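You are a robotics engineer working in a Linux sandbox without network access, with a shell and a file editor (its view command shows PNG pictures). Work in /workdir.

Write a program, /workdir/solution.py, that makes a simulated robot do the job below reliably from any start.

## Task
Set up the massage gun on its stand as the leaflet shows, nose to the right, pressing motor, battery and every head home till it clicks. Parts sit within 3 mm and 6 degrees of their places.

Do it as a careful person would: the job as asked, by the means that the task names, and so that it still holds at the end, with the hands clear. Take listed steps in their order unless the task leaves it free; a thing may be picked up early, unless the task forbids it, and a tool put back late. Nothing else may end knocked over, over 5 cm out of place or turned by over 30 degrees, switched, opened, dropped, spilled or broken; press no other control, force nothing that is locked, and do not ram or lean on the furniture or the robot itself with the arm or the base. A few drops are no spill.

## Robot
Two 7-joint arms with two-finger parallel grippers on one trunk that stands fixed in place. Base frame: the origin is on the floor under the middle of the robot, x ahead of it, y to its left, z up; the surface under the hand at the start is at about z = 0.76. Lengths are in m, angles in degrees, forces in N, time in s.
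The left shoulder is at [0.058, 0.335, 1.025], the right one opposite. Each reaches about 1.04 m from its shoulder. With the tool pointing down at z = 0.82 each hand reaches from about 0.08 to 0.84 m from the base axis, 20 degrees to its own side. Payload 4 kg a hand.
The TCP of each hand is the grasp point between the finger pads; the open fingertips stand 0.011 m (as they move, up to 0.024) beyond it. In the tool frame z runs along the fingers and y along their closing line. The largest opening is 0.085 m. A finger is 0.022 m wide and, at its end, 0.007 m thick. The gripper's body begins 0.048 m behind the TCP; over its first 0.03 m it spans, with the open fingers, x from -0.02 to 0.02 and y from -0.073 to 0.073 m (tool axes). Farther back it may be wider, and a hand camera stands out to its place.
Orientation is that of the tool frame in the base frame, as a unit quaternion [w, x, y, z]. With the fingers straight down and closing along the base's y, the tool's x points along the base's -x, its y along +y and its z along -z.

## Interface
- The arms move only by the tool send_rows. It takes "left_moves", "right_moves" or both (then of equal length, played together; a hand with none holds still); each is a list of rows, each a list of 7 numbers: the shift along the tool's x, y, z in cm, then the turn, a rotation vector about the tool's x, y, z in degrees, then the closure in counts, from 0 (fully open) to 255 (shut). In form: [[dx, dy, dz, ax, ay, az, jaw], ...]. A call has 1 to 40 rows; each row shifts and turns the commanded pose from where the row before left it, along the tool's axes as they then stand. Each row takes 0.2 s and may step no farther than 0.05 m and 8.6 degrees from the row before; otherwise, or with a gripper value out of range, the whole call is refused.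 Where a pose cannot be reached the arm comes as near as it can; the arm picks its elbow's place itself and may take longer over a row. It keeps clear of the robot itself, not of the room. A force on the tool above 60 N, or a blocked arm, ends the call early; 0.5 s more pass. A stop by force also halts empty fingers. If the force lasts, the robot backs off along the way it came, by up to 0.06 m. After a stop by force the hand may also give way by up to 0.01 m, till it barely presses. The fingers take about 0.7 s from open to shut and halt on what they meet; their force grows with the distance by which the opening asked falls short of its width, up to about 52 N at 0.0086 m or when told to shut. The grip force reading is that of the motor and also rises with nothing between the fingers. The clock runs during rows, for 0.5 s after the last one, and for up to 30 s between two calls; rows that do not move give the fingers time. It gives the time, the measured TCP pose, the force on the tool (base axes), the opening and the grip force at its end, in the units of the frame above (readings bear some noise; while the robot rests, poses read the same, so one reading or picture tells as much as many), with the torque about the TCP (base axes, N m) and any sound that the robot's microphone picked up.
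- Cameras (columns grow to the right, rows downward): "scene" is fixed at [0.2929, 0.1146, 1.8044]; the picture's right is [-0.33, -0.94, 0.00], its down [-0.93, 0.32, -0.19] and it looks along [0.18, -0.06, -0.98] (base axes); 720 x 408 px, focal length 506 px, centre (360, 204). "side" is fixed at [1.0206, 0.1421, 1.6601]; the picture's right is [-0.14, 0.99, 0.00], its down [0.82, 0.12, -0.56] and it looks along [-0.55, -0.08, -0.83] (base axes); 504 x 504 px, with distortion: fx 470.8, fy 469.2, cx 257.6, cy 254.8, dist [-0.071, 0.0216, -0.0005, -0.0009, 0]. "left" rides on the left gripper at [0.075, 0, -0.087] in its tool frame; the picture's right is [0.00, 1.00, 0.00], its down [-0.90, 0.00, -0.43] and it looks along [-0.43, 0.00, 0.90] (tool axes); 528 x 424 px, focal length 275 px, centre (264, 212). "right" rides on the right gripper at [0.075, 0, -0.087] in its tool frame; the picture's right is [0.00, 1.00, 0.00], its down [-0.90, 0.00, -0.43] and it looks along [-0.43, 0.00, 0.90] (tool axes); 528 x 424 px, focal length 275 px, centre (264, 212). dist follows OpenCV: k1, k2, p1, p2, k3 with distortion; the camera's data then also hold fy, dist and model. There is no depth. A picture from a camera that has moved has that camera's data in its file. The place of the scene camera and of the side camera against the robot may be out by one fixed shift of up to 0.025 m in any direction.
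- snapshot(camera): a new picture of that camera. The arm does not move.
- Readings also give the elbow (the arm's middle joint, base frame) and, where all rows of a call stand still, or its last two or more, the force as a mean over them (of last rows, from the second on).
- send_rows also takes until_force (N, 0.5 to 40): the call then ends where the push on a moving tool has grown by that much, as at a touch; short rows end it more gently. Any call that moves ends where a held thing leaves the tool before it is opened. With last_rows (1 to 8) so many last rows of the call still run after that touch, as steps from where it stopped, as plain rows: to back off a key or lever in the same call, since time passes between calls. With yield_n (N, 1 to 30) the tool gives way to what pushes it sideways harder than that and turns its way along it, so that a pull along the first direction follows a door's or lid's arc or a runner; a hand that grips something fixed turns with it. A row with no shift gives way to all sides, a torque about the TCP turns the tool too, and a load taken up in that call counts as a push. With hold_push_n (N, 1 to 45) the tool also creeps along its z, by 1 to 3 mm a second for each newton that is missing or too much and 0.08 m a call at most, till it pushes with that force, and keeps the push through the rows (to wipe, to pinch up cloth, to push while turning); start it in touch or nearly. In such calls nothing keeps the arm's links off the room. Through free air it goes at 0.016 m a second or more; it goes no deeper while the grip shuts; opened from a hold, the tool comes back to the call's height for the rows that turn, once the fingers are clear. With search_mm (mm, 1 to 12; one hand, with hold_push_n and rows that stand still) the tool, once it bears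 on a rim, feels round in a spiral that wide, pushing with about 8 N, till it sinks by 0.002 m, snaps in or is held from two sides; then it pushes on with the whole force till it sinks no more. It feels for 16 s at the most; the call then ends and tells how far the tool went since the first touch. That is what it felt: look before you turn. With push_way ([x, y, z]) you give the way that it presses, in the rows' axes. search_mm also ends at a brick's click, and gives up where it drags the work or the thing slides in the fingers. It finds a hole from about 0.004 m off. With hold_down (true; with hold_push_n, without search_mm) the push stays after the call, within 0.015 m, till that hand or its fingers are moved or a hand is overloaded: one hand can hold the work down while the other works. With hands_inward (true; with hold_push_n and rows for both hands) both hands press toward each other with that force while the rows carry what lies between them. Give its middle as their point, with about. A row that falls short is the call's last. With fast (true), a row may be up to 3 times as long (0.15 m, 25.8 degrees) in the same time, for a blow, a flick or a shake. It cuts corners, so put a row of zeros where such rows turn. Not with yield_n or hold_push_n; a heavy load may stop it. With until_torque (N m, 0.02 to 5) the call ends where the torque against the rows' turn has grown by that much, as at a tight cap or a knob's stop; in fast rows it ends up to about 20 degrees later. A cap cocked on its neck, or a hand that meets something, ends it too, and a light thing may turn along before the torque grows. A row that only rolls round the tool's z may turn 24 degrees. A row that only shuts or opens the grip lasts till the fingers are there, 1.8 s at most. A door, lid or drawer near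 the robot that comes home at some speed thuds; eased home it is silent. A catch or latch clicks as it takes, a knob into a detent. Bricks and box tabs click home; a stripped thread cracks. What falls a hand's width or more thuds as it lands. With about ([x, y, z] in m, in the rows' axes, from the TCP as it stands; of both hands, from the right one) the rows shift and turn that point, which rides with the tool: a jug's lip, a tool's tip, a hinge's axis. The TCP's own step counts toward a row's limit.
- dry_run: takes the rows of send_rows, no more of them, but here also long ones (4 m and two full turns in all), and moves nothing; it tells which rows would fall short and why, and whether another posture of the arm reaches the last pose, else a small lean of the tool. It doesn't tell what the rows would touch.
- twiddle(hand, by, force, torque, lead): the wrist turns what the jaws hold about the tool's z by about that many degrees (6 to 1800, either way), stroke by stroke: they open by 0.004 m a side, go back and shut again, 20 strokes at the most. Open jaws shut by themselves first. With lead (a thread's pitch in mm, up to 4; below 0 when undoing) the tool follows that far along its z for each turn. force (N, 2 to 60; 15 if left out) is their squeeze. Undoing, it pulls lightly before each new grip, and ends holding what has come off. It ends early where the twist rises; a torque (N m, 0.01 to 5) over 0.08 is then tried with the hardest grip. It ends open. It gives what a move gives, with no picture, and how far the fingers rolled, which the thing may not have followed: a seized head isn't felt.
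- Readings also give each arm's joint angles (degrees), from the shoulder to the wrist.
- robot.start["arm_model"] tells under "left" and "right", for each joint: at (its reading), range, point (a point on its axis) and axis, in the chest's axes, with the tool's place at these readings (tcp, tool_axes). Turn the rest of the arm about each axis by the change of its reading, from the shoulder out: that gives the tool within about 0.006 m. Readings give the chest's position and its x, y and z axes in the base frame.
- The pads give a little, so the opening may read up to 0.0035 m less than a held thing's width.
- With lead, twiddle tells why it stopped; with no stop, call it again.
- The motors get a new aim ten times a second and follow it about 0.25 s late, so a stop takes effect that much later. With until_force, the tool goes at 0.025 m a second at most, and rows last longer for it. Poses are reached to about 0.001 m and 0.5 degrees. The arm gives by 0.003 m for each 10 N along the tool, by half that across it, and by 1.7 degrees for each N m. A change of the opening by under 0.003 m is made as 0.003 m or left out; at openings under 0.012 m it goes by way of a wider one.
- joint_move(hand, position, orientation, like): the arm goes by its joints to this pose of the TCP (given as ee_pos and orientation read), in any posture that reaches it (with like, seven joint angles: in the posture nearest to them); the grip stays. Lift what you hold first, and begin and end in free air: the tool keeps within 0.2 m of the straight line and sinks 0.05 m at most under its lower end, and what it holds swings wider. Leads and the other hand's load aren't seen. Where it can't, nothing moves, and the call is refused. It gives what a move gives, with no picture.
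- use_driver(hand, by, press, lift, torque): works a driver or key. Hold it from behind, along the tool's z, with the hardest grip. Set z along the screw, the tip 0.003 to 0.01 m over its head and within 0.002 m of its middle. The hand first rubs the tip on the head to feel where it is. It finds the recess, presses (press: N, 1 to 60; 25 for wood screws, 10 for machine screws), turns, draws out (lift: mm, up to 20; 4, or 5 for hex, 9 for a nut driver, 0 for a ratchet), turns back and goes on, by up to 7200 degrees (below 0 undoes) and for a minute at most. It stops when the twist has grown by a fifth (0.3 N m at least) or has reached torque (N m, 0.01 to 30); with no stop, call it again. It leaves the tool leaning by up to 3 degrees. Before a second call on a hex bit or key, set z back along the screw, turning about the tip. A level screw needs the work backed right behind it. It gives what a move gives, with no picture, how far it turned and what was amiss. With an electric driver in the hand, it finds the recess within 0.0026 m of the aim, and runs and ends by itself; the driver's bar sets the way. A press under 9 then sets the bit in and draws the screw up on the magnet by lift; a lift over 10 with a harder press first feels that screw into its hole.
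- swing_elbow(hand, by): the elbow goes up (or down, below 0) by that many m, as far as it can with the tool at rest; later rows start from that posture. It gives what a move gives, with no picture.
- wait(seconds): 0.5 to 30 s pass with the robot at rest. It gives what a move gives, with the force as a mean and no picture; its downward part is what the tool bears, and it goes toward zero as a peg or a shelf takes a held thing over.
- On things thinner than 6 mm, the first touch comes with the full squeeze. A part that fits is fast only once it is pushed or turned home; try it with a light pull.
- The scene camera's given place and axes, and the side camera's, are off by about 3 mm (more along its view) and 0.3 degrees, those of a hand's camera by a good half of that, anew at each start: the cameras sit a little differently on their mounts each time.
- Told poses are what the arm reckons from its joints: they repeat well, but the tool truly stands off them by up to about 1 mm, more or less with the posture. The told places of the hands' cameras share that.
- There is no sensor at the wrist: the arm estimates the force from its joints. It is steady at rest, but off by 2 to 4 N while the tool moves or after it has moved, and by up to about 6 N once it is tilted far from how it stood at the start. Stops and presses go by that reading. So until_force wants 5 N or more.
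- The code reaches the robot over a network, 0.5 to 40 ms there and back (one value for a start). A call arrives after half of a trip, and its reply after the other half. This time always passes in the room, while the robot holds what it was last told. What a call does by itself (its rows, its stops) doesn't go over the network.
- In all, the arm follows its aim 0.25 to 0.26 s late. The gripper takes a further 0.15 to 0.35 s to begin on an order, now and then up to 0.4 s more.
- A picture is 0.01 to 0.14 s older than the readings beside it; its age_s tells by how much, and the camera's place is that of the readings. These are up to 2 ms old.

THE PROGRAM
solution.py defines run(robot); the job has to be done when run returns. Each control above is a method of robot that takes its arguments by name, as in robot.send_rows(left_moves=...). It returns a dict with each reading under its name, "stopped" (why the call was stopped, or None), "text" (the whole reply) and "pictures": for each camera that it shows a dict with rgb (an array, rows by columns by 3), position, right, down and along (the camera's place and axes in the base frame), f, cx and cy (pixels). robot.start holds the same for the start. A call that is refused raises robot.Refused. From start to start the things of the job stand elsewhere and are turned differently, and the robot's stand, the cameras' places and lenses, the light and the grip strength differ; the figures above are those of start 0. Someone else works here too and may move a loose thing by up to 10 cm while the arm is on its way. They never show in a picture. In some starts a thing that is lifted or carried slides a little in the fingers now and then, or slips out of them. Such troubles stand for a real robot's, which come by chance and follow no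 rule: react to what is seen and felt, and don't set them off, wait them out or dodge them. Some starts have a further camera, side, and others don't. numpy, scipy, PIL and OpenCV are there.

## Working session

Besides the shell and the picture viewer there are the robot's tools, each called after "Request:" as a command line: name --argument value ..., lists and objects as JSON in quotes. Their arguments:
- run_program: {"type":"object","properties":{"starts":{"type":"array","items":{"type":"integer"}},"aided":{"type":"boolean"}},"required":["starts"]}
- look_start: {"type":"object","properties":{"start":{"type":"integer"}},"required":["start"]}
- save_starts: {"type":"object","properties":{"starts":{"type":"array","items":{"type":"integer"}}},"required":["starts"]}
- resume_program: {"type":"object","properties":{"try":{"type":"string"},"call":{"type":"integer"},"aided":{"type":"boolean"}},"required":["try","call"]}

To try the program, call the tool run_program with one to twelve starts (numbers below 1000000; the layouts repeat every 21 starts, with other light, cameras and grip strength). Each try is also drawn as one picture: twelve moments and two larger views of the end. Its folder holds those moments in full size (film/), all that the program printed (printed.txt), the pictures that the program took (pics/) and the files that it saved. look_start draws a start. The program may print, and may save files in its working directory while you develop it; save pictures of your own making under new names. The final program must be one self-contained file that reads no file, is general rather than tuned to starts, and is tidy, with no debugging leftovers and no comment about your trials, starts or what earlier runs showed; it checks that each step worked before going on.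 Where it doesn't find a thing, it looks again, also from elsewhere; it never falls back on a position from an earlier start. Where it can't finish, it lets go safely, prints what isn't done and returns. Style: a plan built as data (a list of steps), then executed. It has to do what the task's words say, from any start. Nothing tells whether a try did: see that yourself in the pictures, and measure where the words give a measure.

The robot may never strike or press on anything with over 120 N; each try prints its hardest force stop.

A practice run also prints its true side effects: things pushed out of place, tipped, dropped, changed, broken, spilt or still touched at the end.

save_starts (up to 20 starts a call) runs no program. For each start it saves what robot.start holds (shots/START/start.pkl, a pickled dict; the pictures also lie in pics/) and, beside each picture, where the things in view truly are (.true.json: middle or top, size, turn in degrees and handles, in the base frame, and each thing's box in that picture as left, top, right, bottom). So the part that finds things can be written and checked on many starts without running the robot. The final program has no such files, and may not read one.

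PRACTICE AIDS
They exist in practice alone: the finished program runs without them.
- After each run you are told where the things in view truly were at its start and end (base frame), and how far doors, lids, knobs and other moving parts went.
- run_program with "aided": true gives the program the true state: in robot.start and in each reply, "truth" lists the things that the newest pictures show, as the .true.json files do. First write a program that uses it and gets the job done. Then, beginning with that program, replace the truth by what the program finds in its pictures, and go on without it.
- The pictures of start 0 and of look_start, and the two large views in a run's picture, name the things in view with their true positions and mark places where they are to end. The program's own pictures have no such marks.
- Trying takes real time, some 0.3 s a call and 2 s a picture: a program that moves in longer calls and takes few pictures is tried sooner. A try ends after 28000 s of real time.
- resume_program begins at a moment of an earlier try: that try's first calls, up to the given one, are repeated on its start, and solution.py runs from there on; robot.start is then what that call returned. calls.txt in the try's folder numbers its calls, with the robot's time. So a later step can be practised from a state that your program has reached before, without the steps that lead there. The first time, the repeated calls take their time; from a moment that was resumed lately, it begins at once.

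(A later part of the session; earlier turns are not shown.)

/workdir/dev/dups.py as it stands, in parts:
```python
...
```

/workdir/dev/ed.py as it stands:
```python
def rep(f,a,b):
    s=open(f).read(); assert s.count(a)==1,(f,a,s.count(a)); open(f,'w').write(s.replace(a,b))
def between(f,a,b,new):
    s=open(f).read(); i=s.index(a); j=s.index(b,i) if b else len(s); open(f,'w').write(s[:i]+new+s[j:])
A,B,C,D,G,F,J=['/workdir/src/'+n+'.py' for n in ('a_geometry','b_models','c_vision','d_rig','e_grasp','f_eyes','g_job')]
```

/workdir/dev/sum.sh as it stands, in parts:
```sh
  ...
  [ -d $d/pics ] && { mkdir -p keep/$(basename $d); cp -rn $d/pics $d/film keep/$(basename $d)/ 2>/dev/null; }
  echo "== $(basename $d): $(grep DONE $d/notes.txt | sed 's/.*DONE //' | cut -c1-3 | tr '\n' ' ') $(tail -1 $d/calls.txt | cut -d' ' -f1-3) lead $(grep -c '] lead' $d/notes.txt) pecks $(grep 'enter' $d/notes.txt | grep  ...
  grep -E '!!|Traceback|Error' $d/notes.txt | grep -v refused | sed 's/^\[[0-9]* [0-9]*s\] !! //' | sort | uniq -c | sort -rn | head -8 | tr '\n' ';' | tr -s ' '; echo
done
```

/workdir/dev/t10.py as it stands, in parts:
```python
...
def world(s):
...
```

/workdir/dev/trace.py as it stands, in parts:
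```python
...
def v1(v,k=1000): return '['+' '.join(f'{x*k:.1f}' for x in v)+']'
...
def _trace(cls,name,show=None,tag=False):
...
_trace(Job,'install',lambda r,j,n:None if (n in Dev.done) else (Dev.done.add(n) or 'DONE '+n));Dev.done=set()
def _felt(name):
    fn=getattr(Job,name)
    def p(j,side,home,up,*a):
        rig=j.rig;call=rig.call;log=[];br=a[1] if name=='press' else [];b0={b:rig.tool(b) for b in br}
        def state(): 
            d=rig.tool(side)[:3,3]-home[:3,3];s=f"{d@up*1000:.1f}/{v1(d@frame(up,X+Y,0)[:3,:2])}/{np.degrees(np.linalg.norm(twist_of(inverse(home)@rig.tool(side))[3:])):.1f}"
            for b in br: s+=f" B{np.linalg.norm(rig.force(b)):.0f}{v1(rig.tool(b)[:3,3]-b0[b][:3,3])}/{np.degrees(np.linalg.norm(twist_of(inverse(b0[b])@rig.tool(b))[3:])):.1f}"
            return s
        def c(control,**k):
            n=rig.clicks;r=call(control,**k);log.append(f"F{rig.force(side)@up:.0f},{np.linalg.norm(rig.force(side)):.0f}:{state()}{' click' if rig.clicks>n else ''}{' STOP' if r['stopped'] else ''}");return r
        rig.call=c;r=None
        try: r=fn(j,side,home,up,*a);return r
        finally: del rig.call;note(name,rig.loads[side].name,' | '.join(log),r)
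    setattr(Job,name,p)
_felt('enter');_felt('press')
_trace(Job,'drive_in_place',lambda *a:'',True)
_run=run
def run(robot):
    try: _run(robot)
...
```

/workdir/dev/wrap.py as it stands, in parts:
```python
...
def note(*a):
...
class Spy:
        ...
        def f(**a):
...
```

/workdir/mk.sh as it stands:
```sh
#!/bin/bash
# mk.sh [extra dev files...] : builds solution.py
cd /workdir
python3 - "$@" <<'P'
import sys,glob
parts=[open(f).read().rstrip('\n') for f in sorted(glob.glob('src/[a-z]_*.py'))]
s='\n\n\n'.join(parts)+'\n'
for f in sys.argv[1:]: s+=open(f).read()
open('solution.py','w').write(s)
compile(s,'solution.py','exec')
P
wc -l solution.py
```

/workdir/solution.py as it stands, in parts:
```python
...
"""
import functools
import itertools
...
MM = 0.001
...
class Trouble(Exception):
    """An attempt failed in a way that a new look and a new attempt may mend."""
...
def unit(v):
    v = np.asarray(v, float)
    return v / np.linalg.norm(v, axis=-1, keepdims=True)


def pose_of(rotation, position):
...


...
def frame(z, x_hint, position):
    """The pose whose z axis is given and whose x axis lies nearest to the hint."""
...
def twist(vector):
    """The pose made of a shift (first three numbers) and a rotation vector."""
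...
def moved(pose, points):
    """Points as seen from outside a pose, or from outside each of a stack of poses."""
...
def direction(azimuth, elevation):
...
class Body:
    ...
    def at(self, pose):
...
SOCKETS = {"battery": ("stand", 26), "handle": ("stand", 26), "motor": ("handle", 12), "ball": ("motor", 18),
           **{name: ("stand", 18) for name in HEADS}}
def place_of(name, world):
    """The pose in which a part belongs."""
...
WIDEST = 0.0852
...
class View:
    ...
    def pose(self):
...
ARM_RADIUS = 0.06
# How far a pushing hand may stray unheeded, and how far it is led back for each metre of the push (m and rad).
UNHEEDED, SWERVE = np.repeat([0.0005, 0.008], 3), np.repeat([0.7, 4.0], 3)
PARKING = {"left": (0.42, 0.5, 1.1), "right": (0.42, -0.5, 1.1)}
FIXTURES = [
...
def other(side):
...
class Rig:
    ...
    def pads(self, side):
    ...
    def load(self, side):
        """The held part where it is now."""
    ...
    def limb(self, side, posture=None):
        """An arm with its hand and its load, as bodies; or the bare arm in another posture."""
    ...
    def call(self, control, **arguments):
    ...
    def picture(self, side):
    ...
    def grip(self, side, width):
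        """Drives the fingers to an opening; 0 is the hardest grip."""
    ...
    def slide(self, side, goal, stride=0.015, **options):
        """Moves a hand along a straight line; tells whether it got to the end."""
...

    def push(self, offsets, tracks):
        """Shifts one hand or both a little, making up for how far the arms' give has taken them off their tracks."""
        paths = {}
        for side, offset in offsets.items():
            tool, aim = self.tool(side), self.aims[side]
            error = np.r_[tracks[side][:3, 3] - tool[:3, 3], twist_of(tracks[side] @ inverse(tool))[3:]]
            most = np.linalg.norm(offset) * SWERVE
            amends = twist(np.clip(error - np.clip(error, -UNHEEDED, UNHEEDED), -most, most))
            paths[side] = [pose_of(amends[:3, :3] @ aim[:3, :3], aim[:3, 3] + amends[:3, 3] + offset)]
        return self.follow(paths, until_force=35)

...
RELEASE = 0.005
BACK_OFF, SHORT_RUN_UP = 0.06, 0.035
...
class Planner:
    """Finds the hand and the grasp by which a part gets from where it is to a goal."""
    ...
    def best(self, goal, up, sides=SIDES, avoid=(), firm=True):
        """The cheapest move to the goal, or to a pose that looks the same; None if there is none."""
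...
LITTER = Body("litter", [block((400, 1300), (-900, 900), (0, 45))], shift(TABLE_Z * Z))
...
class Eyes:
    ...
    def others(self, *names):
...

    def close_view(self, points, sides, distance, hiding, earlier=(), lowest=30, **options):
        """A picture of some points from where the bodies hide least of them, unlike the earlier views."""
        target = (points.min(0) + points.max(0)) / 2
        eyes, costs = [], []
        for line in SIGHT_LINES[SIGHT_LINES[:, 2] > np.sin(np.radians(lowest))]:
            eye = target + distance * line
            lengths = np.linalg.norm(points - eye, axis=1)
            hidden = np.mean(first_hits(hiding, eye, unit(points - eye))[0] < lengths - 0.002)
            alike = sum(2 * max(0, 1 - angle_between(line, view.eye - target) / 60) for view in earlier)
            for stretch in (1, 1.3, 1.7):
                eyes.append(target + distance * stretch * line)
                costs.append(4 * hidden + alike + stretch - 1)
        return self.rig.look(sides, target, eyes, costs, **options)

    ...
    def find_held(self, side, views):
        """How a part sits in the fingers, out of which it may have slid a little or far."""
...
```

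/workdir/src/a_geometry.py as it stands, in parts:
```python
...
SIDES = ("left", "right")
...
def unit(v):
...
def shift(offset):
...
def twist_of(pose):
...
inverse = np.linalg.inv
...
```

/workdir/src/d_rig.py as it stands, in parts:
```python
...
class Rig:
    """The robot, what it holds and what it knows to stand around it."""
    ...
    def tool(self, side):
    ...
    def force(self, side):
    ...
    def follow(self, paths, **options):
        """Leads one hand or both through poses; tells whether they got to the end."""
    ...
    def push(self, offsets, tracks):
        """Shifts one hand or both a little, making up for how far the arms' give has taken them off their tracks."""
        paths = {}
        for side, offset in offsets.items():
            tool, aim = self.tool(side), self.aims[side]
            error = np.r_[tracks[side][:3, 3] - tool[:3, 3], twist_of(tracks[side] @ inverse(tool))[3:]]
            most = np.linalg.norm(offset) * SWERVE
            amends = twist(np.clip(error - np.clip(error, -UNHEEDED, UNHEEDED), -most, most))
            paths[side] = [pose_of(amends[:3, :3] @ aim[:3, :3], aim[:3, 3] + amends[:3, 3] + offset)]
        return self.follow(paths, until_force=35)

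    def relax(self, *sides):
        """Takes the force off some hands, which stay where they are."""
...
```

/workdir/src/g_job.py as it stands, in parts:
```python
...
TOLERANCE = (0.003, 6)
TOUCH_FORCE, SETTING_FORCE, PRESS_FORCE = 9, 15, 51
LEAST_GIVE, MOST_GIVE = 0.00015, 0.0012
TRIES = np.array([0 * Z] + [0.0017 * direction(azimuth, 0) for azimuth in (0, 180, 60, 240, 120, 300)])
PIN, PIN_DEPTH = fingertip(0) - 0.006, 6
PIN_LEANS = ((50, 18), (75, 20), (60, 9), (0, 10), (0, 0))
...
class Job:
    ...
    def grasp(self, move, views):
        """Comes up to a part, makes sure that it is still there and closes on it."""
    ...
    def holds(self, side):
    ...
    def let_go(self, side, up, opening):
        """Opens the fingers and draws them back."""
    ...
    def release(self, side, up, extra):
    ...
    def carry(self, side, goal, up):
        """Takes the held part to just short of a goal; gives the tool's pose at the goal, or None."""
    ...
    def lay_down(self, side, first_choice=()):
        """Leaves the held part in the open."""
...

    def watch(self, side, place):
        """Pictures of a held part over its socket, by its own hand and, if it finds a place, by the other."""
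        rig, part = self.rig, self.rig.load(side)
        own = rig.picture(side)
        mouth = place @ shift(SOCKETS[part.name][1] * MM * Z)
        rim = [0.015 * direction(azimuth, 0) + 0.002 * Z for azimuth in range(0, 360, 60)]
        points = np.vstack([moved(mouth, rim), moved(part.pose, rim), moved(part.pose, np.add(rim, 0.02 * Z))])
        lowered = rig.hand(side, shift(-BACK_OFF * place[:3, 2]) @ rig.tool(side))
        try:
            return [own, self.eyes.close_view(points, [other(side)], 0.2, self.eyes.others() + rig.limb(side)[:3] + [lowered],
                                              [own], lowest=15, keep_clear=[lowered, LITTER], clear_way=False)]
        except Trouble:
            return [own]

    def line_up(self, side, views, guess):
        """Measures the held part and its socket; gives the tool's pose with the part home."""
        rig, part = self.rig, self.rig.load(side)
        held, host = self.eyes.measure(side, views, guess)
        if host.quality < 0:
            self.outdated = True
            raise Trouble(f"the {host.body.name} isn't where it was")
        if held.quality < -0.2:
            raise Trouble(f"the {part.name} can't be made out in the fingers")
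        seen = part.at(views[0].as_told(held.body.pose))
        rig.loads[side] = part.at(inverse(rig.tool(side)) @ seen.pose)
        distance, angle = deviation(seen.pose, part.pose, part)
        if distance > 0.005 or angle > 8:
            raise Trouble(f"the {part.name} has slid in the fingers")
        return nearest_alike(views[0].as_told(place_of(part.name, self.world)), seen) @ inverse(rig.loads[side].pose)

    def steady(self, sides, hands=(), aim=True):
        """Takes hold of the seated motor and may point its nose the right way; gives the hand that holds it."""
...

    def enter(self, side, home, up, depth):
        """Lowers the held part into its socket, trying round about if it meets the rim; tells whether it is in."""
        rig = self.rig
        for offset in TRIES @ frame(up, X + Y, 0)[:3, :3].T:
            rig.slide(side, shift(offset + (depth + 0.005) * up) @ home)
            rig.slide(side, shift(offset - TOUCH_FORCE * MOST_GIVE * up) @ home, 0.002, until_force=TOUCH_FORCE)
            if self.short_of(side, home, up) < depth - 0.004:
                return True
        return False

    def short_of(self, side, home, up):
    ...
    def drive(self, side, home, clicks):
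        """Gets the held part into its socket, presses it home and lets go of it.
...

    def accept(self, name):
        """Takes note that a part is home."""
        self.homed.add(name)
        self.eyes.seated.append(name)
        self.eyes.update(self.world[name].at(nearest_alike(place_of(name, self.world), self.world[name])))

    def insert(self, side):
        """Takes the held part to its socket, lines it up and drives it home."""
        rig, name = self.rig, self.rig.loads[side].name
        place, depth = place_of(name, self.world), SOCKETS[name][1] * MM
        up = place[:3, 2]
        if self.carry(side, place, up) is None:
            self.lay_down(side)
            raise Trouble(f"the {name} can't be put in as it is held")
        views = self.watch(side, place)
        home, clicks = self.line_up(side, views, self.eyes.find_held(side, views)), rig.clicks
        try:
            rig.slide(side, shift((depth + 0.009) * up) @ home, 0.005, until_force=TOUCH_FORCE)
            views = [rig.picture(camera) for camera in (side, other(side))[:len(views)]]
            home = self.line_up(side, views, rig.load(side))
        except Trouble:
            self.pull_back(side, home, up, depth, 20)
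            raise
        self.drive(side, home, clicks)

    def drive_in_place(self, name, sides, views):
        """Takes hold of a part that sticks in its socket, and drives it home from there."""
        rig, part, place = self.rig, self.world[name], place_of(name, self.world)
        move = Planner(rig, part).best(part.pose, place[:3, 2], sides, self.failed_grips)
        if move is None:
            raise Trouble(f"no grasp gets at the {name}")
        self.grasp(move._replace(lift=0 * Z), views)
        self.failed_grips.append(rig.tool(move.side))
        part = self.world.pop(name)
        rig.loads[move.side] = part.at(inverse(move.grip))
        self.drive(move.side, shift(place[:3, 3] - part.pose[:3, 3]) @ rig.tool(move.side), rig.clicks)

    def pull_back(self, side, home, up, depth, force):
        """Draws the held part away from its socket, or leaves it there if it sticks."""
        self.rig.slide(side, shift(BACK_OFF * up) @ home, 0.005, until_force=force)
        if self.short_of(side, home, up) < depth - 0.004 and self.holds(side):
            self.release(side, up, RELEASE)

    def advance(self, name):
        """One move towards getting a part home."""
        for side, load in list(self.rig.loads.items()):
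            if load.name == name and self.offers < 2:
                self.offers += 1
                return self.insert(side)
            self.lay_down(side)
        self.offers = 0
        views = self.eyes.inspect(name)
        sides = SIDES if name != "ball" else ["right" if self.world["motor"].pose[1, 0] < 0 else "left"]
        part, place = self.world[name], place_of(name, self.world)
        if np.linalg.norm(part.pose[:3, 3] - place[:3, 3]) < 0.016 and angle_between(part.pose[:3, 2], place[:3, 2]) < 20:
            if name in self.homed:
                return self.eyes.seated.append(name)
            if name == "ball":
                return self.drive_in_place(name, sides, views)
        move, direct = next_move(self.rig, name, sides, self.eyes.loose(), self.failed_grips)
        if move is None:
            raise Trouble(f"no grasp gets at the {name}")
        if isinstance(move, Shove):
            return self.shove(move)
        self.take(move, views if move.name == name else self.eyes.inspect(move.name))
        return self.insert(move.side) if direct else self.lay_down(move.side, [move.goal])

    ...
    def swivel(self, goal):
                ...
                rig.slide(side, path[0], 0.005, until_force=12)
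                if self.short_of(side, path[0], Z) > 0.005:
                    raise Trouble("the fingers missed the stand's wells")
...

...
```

```bash
cd /workdir; cat > /tmp/e.py <<'EOF'
exec(open('dev/ed.py').read())
rep(D,'''        return self.follow(paths, until_force=35)
''','''        return self.follow(paths)

    def heave(self, sides, force):
        """Raises the push of some hands to a force for a moment; an arm that kept it up would count as blocked."""
        present = max(np.linalg.norm(self.force(side)) for side in sides)
        shares = np.interp(np.arange(1, 15), [0, 8, 10, 14], [1, 1.1 * force / present, 1.1 * force / present, 0.5])
        self.follow({side: between(self.tool(side), self.aims[side], shares) for side in sides},
                    until_force=force - present)
''')
EOF
python3 /tmp/e.py; cat > dev/x3.py <<'EOF'

np.set_printoptions(precision=1,suppress=True,linewidth=200)
def run(robot):
    rig=Rig.__new__(Rig);rig.robot=robot;rig.now=robot.start;rig.clicks=0;rig.jaws={s:255 for s in SIDES};rig.aims={s:rig.tool(s) for s in SIDES}
    t0={s:rig.tool(s) for s in SIDES};up=unit(np.array([-0.017,-1,0]))
    def show(tag):
        print(tag,f"t{rig.now['time_s']:.1f}",*[f"{s[0]} F{rig.force(s)} off{(rig.tool(s)[:3,3]-t0[s][:3,3])*1000} r{np.degrees(np.linalg.norm(twist_of(inverse(t0[s])@rig.tool(s))[3:])):.1f} lag{np.linalg.norm(rig.aims[s][:3,3]-rig.tool(s)[:3,3])*1000:.0f}/{np.degrees(np.linalg.norm(twist_of(inverse(rig.aims[s])@rig.tool(s))[3:])):.1f}" for s in SIDES],str(rig.now['stopped'])[:100],rig.clicks)
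    show('start')
    tracks=dict(t0)
    for i in range(7):
        tracks['right']=shift(((rig.tool('right')[:3,3]-tracks['right'][:3,3])@up)*up)@tracks['right']
        ok=rig.push({'right':-0.003*up,'left':0.003*up},tracks)
    show('pushed')
    rig.heave(SIDES,50);show('heaved')
    print([l for l in rig.now['text'].split('\n') if not any(k in l for k in('_pos','orient','joint','elbow','chest','width','force:','moment'))])
    rig.relax(*SIDES);show('relaxed')
EOF
./mk.sh dev/x3.py
```

```text
2280 solution.py
```

Request:
resume_program --try "020_start14" --call 238

```text
start 14: the program ran to its end; ended at 422 s after 9 calls; force stops 0; side effects: gun motor is still touched; gun ball is still touched; picture: runs/023_start14/film.png
truly, at the start (base frame, m): gun stand middle [0.659, -0.024, 0.79], turned -91.0 degrees; gun handle middle [0.591, -0.215, 0.836], turned -165.0 degrees; gun motor middle [0.609, 0.236, 0.819], turned -91.0 degrees; spare battery middle [0.776, -0.293, 0.793], turned -142.0 degrees; flat head middle [0.682, -0.234, 0.808], turned -1.0 degrees; bullet head middle [0.727, -0.324, 0.786], turned -124.0 degrees; fork head middle [0.643, -0.308, 0.785], turned -171.0 degrees; wedge head middle [0.688, 0.266, 0.814], turned -1.0 degrees; thumb head middle [0.762, 0.185, 0.814], turned -1.0 degrees; cushion head middle [0.687, 0.186, 0.812], turned -1.0 degrees; ball head middle [0.763, 0.265, 0.818], turned -1.0 degrees; red gym shorts middle [0.702, 0.466, 0.79], its own corners (two of the hem, then the upper outer ends) [[0.658, 0.353, 0.785], [0.631, 0.468, 0.761], [0.778, 0.502, 0.762], [0.678, 0.332, 0.767]], the middle of its top edge [0.825, 0.431, 0.776], 19% lying open; grey latch tongue middle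 [0.823, -0.174, 0.904], turned to 0.0 degrees (shut 0.0, open 20.0)
truly, at the end (base frame, m): gun stand middle [0.66, -0.024, 0.79], turned -91.0 degrees; gun handle middle [0.696, 0.014, 0.843], turned -175.0 degrees; gun motor middle [0.696, 0.008, 0.926], turned -91.0 degrees; spare battery middle [0.694, -0.129, 0.816], turned -98.0 degrees; flat head middle [0.682, -0.234, 0.808], turned -1.0 degrees; bullet head middle [0.723, -0.321, 0.786], turned 152.0 degrees; fork head middle [0.643, -0.308, 0.785], turned -171.0 degrees; wedge head middle [0.688, 0.266, 0.814], turned -1.0 degrees; thumb head middle [0.762, 0.185, 0.814], turned -1.0 degrees; cushion head middle [0.687, 0.186, 0.812], turned -1.0 degrees; ball head middle [0.691, -0.108, 0.91], turned 135.0 degrees; grey latch tongue middle [0.823, -0.174, 0.904], turned to 0.0 degrees (shut 0.0, open 20.0); A-marked box front latch middle [0.833, -0.174, 0.911], turned to 165.0 degrees (shut 0.0, open 165.0); drying board middle [0.684, -0.024, 0.779], turned -91.0 degrees; A-marked box middle [0.973, -0.174, 0.848], turned 0.0 degrees; massage gun leaflet middle [0.947, 0.201, 0.893], turned -91.0 degrees
truly, parts that move: grey latch tongue turns from 0 (shut) to 20 (open) degrees: 0 at the start, 0 to 0 on the way, 0 at the end; kitchen scale tare button slides from 0 (shut) to 2 (open) mm: -0 at the start, -0 to -0 on the way, -0 at the end; A-marked box front latch turns from 0 (shut) to 165 (open) degrees: 165 at the start, 165 to 165 on the way, 165 at the end; collar grip turns from 0 (shut) to 40 (open) degrees: -0 at the start, -0 to -0 on the way, -0 at the end
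start t413.1 l F[ 1.  -0.1  2.8] off[0. 0. 0.] r0.0 lag0/0.0 r F[-0.6 -1.8 -0.5] off[0. 0. 0.] r0.0 lag0/0.0 stopped in row 8 (right hand): the force on the tool changed by as much as was asked; the commanded  0
pushed t418.1 l F[-1.1 20.5  3.4] off[ 1.  -0.9 -0.1] r0.7 lag18/1.1 r F[ -0.8 -24.    1.3] off[ 1.2 -0.8 -0.5] r1.0 lag22/1.5 None 0
heaved t420.8 l F[0.1 2.1 1. ] off[-1.6 -9.3 -0.5] r2.5 lag0/0.0 r F[-0.7  1.   0.1] off[ -4.8  -4.5 -26.5] r6.7 lag0/0.0 stopped in row 11 (right hand): the arm was blocked; the commanded pose is now the measured one 0
['time_s: 420.8', 'stops so far: 1', 'stopped in row 11 (right hand): the arm was blocked; the commanded pose is now the measured one']
relaxed t422.3 l F[1.2 3.1 0.9] off[-1.7 -9.8 -0.2] r2.7 lag1/0.2 r F[0.  0.2 0.9] off[ -4.4  -6.  -26.9] r6.5 lag2/0.2 None 0
```

```bash
cd /workdir; grep -E " 63[5-9]\.[0-9] s" runs/020_start14/calls.txt
```

```text
408 635.6 s send_rows
409 637.1 s send_rows
410 638.6 s send_rows
411 639.7 s send_rows
```

Request:
resume_program --try "020_start14" --call 409

```text
start 14: the program ran to its end; ended at 652 s after 9 calls; force stops 0; side effects: gun motor is still touched; gun ball is still touched; picture: runs/024_start14/film.png
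truly, at the start (base frame, m): gun stand middle [0.659, -0.024, 0.79], turned -91.0 degrees; gun handle middle [0.591, -0.215, 0.836], turned -165.0 degrees; gun motor middle [0.609, 0.236, 0.819], turned -91.0 degrees; spare battery middle [0.776, -0.293, 0.793], turned -142.0 degrees; flat head middle [0.682, -0.234, 0.808], turned -1.0 degrees; bullet head middle [0.727, -0.324, 0.786], turned -124.0 degrees; fork head middle [0.643, -0.308, 0.785], turned -171.0 degrees; wedge head middle [0.688, 0.266, 0.814], turned -1.0 degrees; thumb head middle [0.762, 0.185, 0.814], turned -1.0 degrees; cushion head middle [0.687, 0.186, 0.812], turned -1.0 degrees; ball head middle [0.763, 0.265, 0.818], turned -1.0 degrees; red gym shorts middle [0.702, 0.466, 0.79], its own corners (two of the hem, then the upper outer ends) [[0.658, 0.353, 0.785], [0.631, 0.468, 0.761], [0.778, 0.502, 0.762], [0.678, 0.332, 0.767]], the middle of its top edge [0.825, 0.431, 0.776], 19% lying open; grey latch tongue middle [0.823, -0.174, 0.904], turned to 0.0 degrees (shut 0.0, open 20.0)
truly, at the end (base frame, m): gun stand middle [0.66, -0.023, 0.79], turned -91.0 degrees; gun handle middle [0.698, 0.017, 0.842], turned -174.0 degrees; gun motor middle [0.699, 0.014, 0.925], turned -90.0 degrees; spare battery middle [0.695, -0.128, 0.816], turned -98.0 degrees; flat head middle [0.682, -0.234, 0.808], turned -1.0 degrees; bullet head middle [0.723, -0.321, 0.786], turned 152.0 degrees; fork head middle [0.643, -0.308, 0.785], turned -171.0 degrees; wedge head middle [0.688, 0.266, 0.814], turned -1.0 degrees; thumb head middle [0.762, 0.185, 0.814], turned -1.0 degrees; cushion head middle [0.687, 0.186, 0.812], turned -1.0 degrees; ball head middle [0.699, -0.083, 0.932],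 turned 4.0 degrees; grey latch tongue middle [0.823, -0.174, 0.904], turned to 0.0 degrees (shut 0.0, open 20.0); A-marked box front latch middle [0.833, -0.174, 0.911], turned to 165.0 degrees (shut 0.0, open 165.0); drying board middle [0.684, -0.024, 0.779], turned -91.0 degrees; A-marked box middle [0.973, -0.174, 0.848], turned 0.0 degrees; massage gun leaflet middle [0.947, 0.201, 0.893], turned -91.0 degrees
truly, parts that move: grey latch tongue turns from 0 (shut) to 20 (open) degrees: 0 at the start, 0 to 0 on the way, 0 at the end; A-marked box front latch turns from 0 (shut) to 165 (open) degrees: 165 at the start, 165 to 165 on the way, 165 at the end
start t641.7 l F[ 0.5 -2.9  1.4] off[0. 0. 0.] r0.0 lag0/0.0 r F[0.3 1.9 2.1] off[0. 0. 0.] r0.0 lag0/0.0 None 0
pushed t646.7 l F[-1.  19.5  3. ] off[ 1.2 -1.3  0.2] r0.8 lag19/0.8 r F[ -2.1 -22.6   4.8] off[ 1.4 -1.  -0.8] r0.9 lag22/1.0 None 0
heaved t650.9 l F[-3.2  8.3  0.8] off[ 2.1 -1.9 -0.2] r1.4 lag9/1.2 r F[ 4.7 -4.3  3.5] off[3.  1.1 0.2] r2.2 lag10/1.9 None 0
['time_s: 650.9', 'stops so far: 3']
relaxed t652.5 l F[-1.5 -1.1  1.5] off[ 2.1 -2.  -0.2] r1.4 lag0/0.2 r F[1.2 2.  4.5] off[2.5 1.  0. ] r2.3 lag1/0.3 None 0
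```

```bash
cd /workdir; grep -n "def heave" -A8 src/d_rig.py; cat > dev/x3.py <<'EOF'

np.set_printoptions(precision=1,suppress=True,linewidth=200)
def run(robot):
    rig=Rig.__new__(Rig);rig.robot=robot;rig.now=robot.start;rig.clicks=0;rig.jaws={s:255 for s in SIDES};rig.aims={s:rig.tool(s) for s in SIDES}
    t0={s:rig.tool(s) for s in SIDES};up=unit(np.array([-0.017,-1,0]))
    def show(tag):
        print(tag,f"t{rig.now['time_s']:.1f}",*[f"{s[0]} F{rig.force(s)} off{(rig.tool(s)[:3,3]-t0[s][:3,3])*1000} r{np.degrees(np.linalg.norm(twist_of(inverse(t0[s])@rig.tool(s))[3:])):.1f}" for s in SIDES],str(rig.now['stopped'])[:75])
    for want in (35,42,50):
        tracks=dict(t0)
        for i in range(7):
            tracks['right']=shift(((rig.tool('right')[:3,3]-tracks['right'][:3,3])@up)*up)@tracks['right']
            ok=rig.push({'right':-0.003*up,'left':0.003*up},tracks)
        present=max(np.linalg.norm(rig.force(s)) for s in SIDES)
        lag=np.linalg.norm(rig.aims['right'][:3,3]-rig.tool('right')[:3,3])
        shares=1+np.arange(1,17)*0.003/lag
        print('present',present,lag)
        rig.follow({s:between(rig.tool(s),rig.aims[s],shares) for s in SIDES},until_force=want-present);show(want)
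        rig.relax(*SIDES)
EOF
./mk.sh dev/x3.py
```

```text
133:    def heave(self, sides, force):
134-        """Raises the push of some hands to a force for a moment; an arm that kept it up would count as blocked."""
135-        present = max(np.linalg.norm(self.force(side)) for side in sides)
136-        shares = np.interp(np.arange(1, 15), [0, 8, 10, 14], [1, 1.1 * force / present, 1.1 * force / present, 0.5])
137-        self.follow({side: between(self.tool(side), self.aims[side], shares) for side in sides},
138-                    until_force=force - present)
139-
140-    def relax(self, *sides):
141-        """Takes the force off some hands, which stay where they are."""
2282 solution.py
```

Request:
resume_program --try "020_start14" --call 409

```text
start 14: the program ran to its end; ended at 669 s after 27 calls; force stops 0; side effects: gun motor is still touched; gun ball is still touched; picture: runs/025_start14/film.png
truly, at the start (base frame, m): gun stand middle [0.659, -0.024, 0.79], turned -91.0 degrees; gun handle middle [0.591, -0.215, 0.836], turned -165.0 degrees; gun motor middle [0.609, 0.236, 0.819], turned -91.0 degrees; spare battery middle [0.776, -0.293, 0.793], turned -142.0 degrees; flat head middle [0.682, -0.234, 0.808], turned -1.0 degrees; bullet head middle [0.727, -0.324, 0.786], turned -124.0 degrees; fork head middle [0.643, -0.308, 0.785], turned -171.0 degrees; wedge head middle [0.688, 0.266, 0.814], turned -1.0 degrees; thumb head middle [0.762, 0.185, 0.814], turned -1.0 degrees; cushion head middle [0.687, 0.186, 0.812], turned -1.0 degrees; ball head middle [0.763, 0.265, 0.818], turned -1.0 degrees; red gym shorts middle [0.702, 0.466, 0.79], its own corners (two of the hem, then the upper outer ends)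 [[0.658, 0.353, 0.785], [0.631, 0.468, 0.761], [0.778, 0.502, 0.762], [0.678, 0.332, 0.767]], the middle of its top edge [0.825, 0.431, 0.776], 19% lying open; grey latch tongue middle [0.823, -0.174, 0.904], turned to 0.0 degrees (shut 0.0, open 20.0)
truly, at the end (base frame, m): gun stand middle [0.66, -0.023, 0.79], turned -91.0 degrees; gun handle middle [0.697, 0.017, 0.842], turned -175.0 degrees; gun motor middle [0.698, 0.014, 0.925], turned -90.0 degrees; spare battery middle [0.695, -0.128, 0.816], turned -98.0 degrees; flat head middle [0.682, -0.234, 0.808], turned -1.0 degrees; bullet head middle [0.723, -0.321, 0.786], turned 152.0 degrees; fork head middle [0.643, -0.308, 0.785], turned -171.0 degrees; wedge head middle [0.688, 0.266, 0.814], turned -1.0 degrees; thumb head middle [0.762, 0.185, 0.814], turned -1.0 degrees; cushion head middle [0.687, 0.186, 0.812], turned -1.0 degrees; ball head middle [0.697, -0.083, 0.932], turned 0.0 degrees; grey latch tongue middle [0.823, -0.174, 0.904], turned to 0.0 degrees (shut 0.0, open 20.0); A-marked box front latch middle [0.833, -0.174, 0.911], turned to 165.0 degrees (shut 0.0, open 165.0); drying board middle [0.684, -0.024, 0.779], turned -91.0 degrees; A-marked box middle [0.973, -0.174, 0.848], turned 0.0 degrees; massage gun leaflet middle [0.947, 0.201, 0.893], turned -91.0 degrees
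truly, parts that move: grey latch tongue turns from 0 (shut) to 20 (open) degrees: 0 at the start, 0 to 0 on the way, 0 at the end; A-marked box front latch turns from 0 (shut) to 165 (open) degrees: 165 at the start, 165 to 165 on the way, 165 at the end
present 23.45826080509806 0.022533753173947305
35 t648.4 l F[-1.6  1.4  3. ] off[ 1.2 -1.2  0.3] r1.0 r F[-0.7  1.7  2. ] off[ 1.7 -0.7 -0.8] r1.7 stopped in row 6 (left hand): the force on the tool changed by as much as w
present 21.392755783208482 0.022779017952069512
42 t657.7 l F[-0.1  1.1  2. ] off[ 0.8 -0.7  0.2] r3.1 r F[-1.6  0.6  1.7] off[1.5 1.1 1.7] r0.9 stopped in row 11 (right hand): the force on the tool changed by as much as
present 23.193533581582606 0.023401892055072787
50 t667.2 l F[-1.3  0.5  1.8] off[ 1.1 -1.3 -0.5] r0.5 r F[-1.   0.4  2.2] off[ 0.9  1.3 -0.1] r0.9 stopped in row 11 (right hand): the force on the tool changed by as much as
```

```bash
cd /workdir; cat > /tmp/e.py <<'EOF'
exec(open('dev/ed.py').read())
rep(A,'return v / np.linalg.norm(v, axis=-1, keepdims=True)','return v / (np.linalg.norm(v, axis=-1, keepdims=True) + 1e-15)')
between(D,'    def push(self, offsets, tracks):','    def relax(','')
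rep(D,'''# How far a pushing hand may stray unheeded, and how far it is led back for each metre of the push (m and rad).
UNHEEDED, SWERVE = np.repeat([0.0005, 0.008], 3), np.repeat([0.7, 4.0], 3)
''','')
between(J,'TOUCH_FORCE, SETTING_FORCE','PIN, PIN_DEPTH','')
between(J,'    def enter(self, side, home, up, depth):','    def accept(self, name):','''    def drive(self, fitting):
        """Gets the held part into its socket, presses it home and lets go of it.

        One that stands well in its socket but doesn't click is left there, to be taken by another grip.
        """
        rig, side, name = self.rig, fitting.side, fitting.name
        try:
            if name == "ball":
                before = self.world["motor"].pose
                brace = self.steady([other(side)], [rig.hand(side, fitting.home), rig.hand(side)], not fitting.is_in())
                fitting.brace(brace, self.world["motor"].pose @ inverse(before))
            if not fitting.enter():
                raise Trouble(f"the {name} doesn't find its way in")
            fitting.press()
            is_home = fitting.is_home()
            if is_home or fitting.gap() < fitting.depth / 2:
                self.release(side, fitting.up, RELEASE)
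            if not is_home:
                raise Trouble(f"the {name} doesn't go home")
        except Trouble:
            if side in rig.loads:
                self.pull_back(fitting)
            raise
        finally:
            for brace in fitting.braces:
                self.let_go(brace, Z, WIDEST)
        self.accept(name)

''')
between(J,'    def insert(self, side):','    def advance(','''    def insert(self, side):
        """Takes the held part to its socket, lines it up and drives it home."""
        rig, name = self.rig, self.rig.loads[side].name
        place = place_of(name, self.world)
        if self.carry(side, place, place[:3, 2]) is None:
            self.lay_down(side)
            raise Trouble(f"the {name} can't be put in as it is held")
        views = self.watch(side, place)
        fitting = Fitting(rig, side, self.line_up(side, views, self.eyes.find_held(side, views)))
        try:
            rig.slide(side, fitting.above(fitting.depth + 0.009), 0.005, until_force=TOUCH_FORCE)
            views = [rig.picture(camera) for camera in (side, other(side))[:len(views)]]
            fitting.home = self.line_up(side, views, rig.load(side))
        except Trouble:
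            self.pull_back(fitting)
            raise
        self.drive(fitting)

    def drive_in_place(self, name, sides, views):
        """Takes hold of a part that sticks in its socket, and drives it home from there."""
        rig, part, place = self.rig, self.world[name], place_of(name, self.world)
        move = Planner(rig, part).best(part.pose, place[:3, 2], sides, self.failed_grips)
        if move is None:
            raise Trouble(f"no grasp gets at the {name}")
        self.grasp(move._replace(lift=0 * Z), views)
        self.failed_grips.append(rig.tool(move.side))
        part = self.world.pop(name)
        rig.loads[move.side] = part.at(inverse(move.grip))
        self.drive(Fitting(rig, move.side, shift(place[:3, 3] - part.pose[:3, 3]) @ rig.tool(move.side)))

    def pull_back(self, fitting):
        """Draws the held part away from its socket, or leaves it there if it sticks."""
        if fitting.name != "ball" or fitting.braces or not fitting.is_in():
            self.rig.slide(fitting.side, fitting.above(BACK_OFF), 0.005, until_force=20)
        if fitting.is_in() and self.holds(fitting.side):
            self.release(fitting.side, fitting.up, RELEASE)

''')
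rep(J,'if self.short_of(side, path[0], Z) > 0.005:','if rig.tool(side)[2, 3] - path[0][2, 3] > 0.005:')
between(J,'    def watch(self, side, place):','    def line_up(','''    def watch(self, side, place):
        """Pictures of a held part over its socket, by its own hand and, if it finds a place, by the other.

        The other looks across the ways in which the part's tip can swing between the pads.
        """
        rig, part = self.rig, self.rig.load(side)
        views = [rig.picture(side)]
        mouth = place @ shift(SOCKETS[part.name][1] * MM * Z)
        rim = [0.015 * direction(azimuth, 0) + 0.002 * Z for azimuth in range(0, 360, 60)]
        points = np.vstack([moved(mouth, rim), moved(part.pose, rim), moved(part.pose, np.add(rim, 0.02 * Z))])
        lowered = rig.hand(side, shift(-BACK_OFF * place[:3, 2]) @ rig.tool(side))
        hiding, closing = self.eyes.others() + rig.limb(side)[:3] + [lowered], rig.tool(side)[:3, 1]
        for swing in [closing] * (part.name == "ball") + [np.cross(closing, part.pose[:3, 2])]:
            with contextlib.suppress(Trouble):
                views.append(self.eyes.close_view(points, [other(side)], 0.2, hiding, views, 15, swing,
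                                                  keep_clear=[lowered, LITTER], clear_way=False))
        return views

''')
rep(A,'import functools','import contextlib\nimport functools')
rep(F,'''hiding, earlier=(), lowest=30, **options):
        """A picture of some points from where the bodies hide least of them, unlike the earlier views."""''','''hiding, earlier=(), lowest=30, across=0 * Z, **options):
        """A picture of some points from where the bodies hide least of them, unlike the earlier views."""''')
rep(F,'costs.append(4 * hidden + alike + stretch - 1)','costs.append(4 * hidden + alike + 2.5 * (line @ across) ** 2 + stretch - 1)')
open('/workdir/src/f_fitting.py','w').write('''# ------------------------------------------------------- fitting by touch

TOUCH_FORCE, SETTING_FORCE, LEANING_FORCE, HEAVING_FORCES = 9, 15, 27, (38, 50)
ARM_GIVE = 0.0012
PECKS = np.array([0 * Z] + [0.0017 * direction(azimuth, 0) for azimuth in (0, 180, 60, 240, 120, 300)]
                 + [0.0034 * direction(azimuth, 0) for azimuth in range(20, 380, 40)])
# How far a pushing hand may stray unheeded, and how far it is led back in one step (m and rad).
UNHEEDED, AMENDS = np.repeat([0.0005, 0.008], 3), np.repeat([0.002, 0.012], 3)


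class Fitting:
    """A held part on its way into its socket; home is the tool's pose at the end of that way."""

    def __init__(self, rig, side, home):
        self.rig, self.side, self.home = rig, side, home
        self.name, self.clicks = rig.loads[side].name, rig.clicks
        self.up, self.depth = place_of(self.name, rig.world)[:3, 2], SOCKETS[self.name][1] * MM
        self.braces = {}

    def brace(self, hand, motion):
        """Takes note of a hand that holds the work and has moved it a little."""
        self.braces[hand] = self.rig.tool(hand)
        self.home, self.up = motion @ self.home, motion[:3, :3] @ self.up

    def above(self, height, aside=0):
        return shift(height * self.up + aside) @ self.home

    def rise(self, hand, pose):
        return (self.rig.tool(hand)[:3, 3] - pose[:3, 3]) @ self.up

    def gap(self):
        """How far the part still has to go."""
        return self.rise(self.side, self.home) - sum(self.rise(*brace) for brace in self.braces.items())

    def is_in(self):
        return self.gap() < self.depth - 0.004

    def is_home(self):
        return abs(self.gap()) < 0.003 if self.name == "handle" else self.rig.clicks > self.clicks

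    def force(self):
        return max(np.linalg.norm(self.rig.force(hand)) for hand in (self.side, *self.braces))

    def enter(self):
        """Lowers the part into its socket, trying round about if it meets the rim; tells whether it is in."""
        for aside in PECKS @ frame(self.up, X + Y, 0)[:3, :3].T:
            if self.is_in():
                break
            self.rig.slide(self.side, self.above(self.depth + 0.005, aside))
            self.rig.slide(self.side, self.above(-TOUCH_FORCE * ARM_GIVE, aside), 0.002, until_force=TOUCH_FORCE)
        return self.is_in()

    def lean(self, tracks, force):
        """Builds up a push step by step; tells whether the part still bears it squarely, short of home.

        The arms give, and not only along the push: each hand is led back to its track, and a brace pushes back.
        """
        rig = self.rig
        for _ in range(20):
            tracks[self.side] = shift(self.rise(self.side, tracks[self.side]) * self.up) @ tracks[self.side]
            errors = {hand: np.r_[track[:3, 3] - rig.tool(hand)[:3, 3], twist_of(track @ inverse(rig.tool(hand)))[3:]]
                      for hand, track in tracks.items()}
            if self.is_home() or self.gap() < -0.008 or max(np.linalg.norm(e[:3]) for e in errors.values()) > 0.007:
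                return False
            if self.force() > force or self.rise(self.side, rig.aims[self.side]) > 0.024:
                return self.gap() < self.depth / 2
            paths = {}
            for hand, error in errors.items():
                amends = twist(np.clip(error - np.clip(error, -UNHEEDED, UNHEEDED), -AMENDS, AMENDS))
                aim, step = rig.aims[hand], 0.003 * self.up * (1 if hand in self.braces else -1)
                paths[hand] = [pose_of(amends[:3, :3] @ aim[:3, :3], aim[:3, 3] + amends[:3, 3] + step)]
            if not rig.follow(paths):
                break
        return False

    def heave(self, force):
        """Raises the push to a force in one go, since an arm that dwells on a hard push counts as blocked."""
        rig, present = self.rig, max(self.force(), 15)
        shares = 1 + np.arange(1, 17) * 3 / present
        rig.follow({hand: between(rig.tool(hand), rig.aims[hand], shares) for hand in (self.side, *self.braces)},
                   until_force=max(force - present, 5))

    def press(self):
        """Pushes the part ever harder till it clicks or, if it has no click, till it bottoms."""
        tracks = {self.side: self.rig.tool(self.side), **self.braces}
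        if self.name == "handle":
            self.lean(tracks, SETTING_FORCE)
        else:
            for force in HEAVING_FORCES:
                if not self.lean(tracks, LEANING_FORCE):
                    break
                self.heave(force)
        self.rig.relax(*tracks)
''')
T='/workdir/dev/trace.py'
between(T,'def _felt(name):','_trace(Job,\'drive_in_place','''def _felt(name):
    fn=getattr(Fitting,name)
    def p(f):
        rig=f.rig;call=rig.call;log=[];side=f.side
        def state(): 
            d=rig.tool(side)[:3,3]-f.home[:3,3];s=f"{f.gap()*1000:.1f}/{v1(d@frame(f.up,X+Y,0)[:3,:2])}/{np.degrees(np.linalg.norm(twist_of(inverse(f.home)@rig.tool(side))[3:])):.1f}"
            for b,b0 in f.braces.items(): s+=f" B{v1(rig.tool(b)[:3,3]-b0[:3,3])}"
            return s
        def c(control,**k):
            n=rig.clicks;r=call(control,**k)
            if name=='press' or 'until_force' in k: log.append(f"{'HEAVE ' if name=='press' and 'until_force' in k else ''}F{f.force():.0f}:{state()}{' click' if rig.clicks>n else ''}")
            return r
        rig.call=c
        try: return fn(f)
        finally: del rig.call;note(name,f.name,' | '.join(log),f.is_in() if name=='enter' else f.is_home())
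    setattr(Fitting,name,p)
_felt('enter');_felt('press')
''')
EOF
python3 /tmp/e.py; sed -i "s/grep -c '|.\*|.\*|'/grep -c '|'/" dev/sum.sh; grep -n "pecks" dev/sum.sh | cut -c1-300; ./mk.sh; python3 dev/dups.py; grep -n "short_of\|MOST_GIVE\|TRIES" solution.py; python3 -m pyflakes solution.py 2>&1 | head; ./mk.sh dev/wrap.py dev/trace.py; sed -n '/def steady/,/def drive(/p' src/g_job.py
```

```text
6:  echo "== $(basename $d): $(grep DONE $d/notes.txt | sed 's/.*DONE //' | cut -c1-3 | tr '\n' ' ') $(tail -1 $d/calls.txt | cut -d' ' -f1-3) lead $(grep -c '] lead' $d/notes.txt) pecks $(grep 'enter' $d/notes.txt | grep -c '|')"
2304 solution.py
dups []
unused []
unused methods ['face', 'mend', 'withdraw', 'check']
long [284, 967, 1460, 1465, 1480, 1583, 1763, 1779, 2134]
python3.13: No module named pyflakes
2434 solution.py
    def steady(self, sides, hands=(), aim=True):
        """Takes hold of the seated motor and may point its nose the right way; gives the hand that holds it."""
        rig, motor = self.rig, self.world["motor"]
        move = Planner(rig, motor, besides=hands).best(motor.pose, Z, sides)
        if move is None:
            raise Trouble("there is no room to hold the motor")
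        self.grasp(move._replace(lift=0 * Z), [])
        held, heading = self.world["motor"].pose, self.world["stand"].pose[:3, 0]
        if aim:
            goal, pose = (frame(pose[:3, 2], heading, pose[:3, 3]) for pose in (held, motor.pose))
            rig.slide(move.side, goal @ inverse(held) @ rig.aims[move.side], until_force=15)
        self.eyes.update(motor.at(pose) if aim else motor)
        return move.side

    def drive(self, fitting):
```

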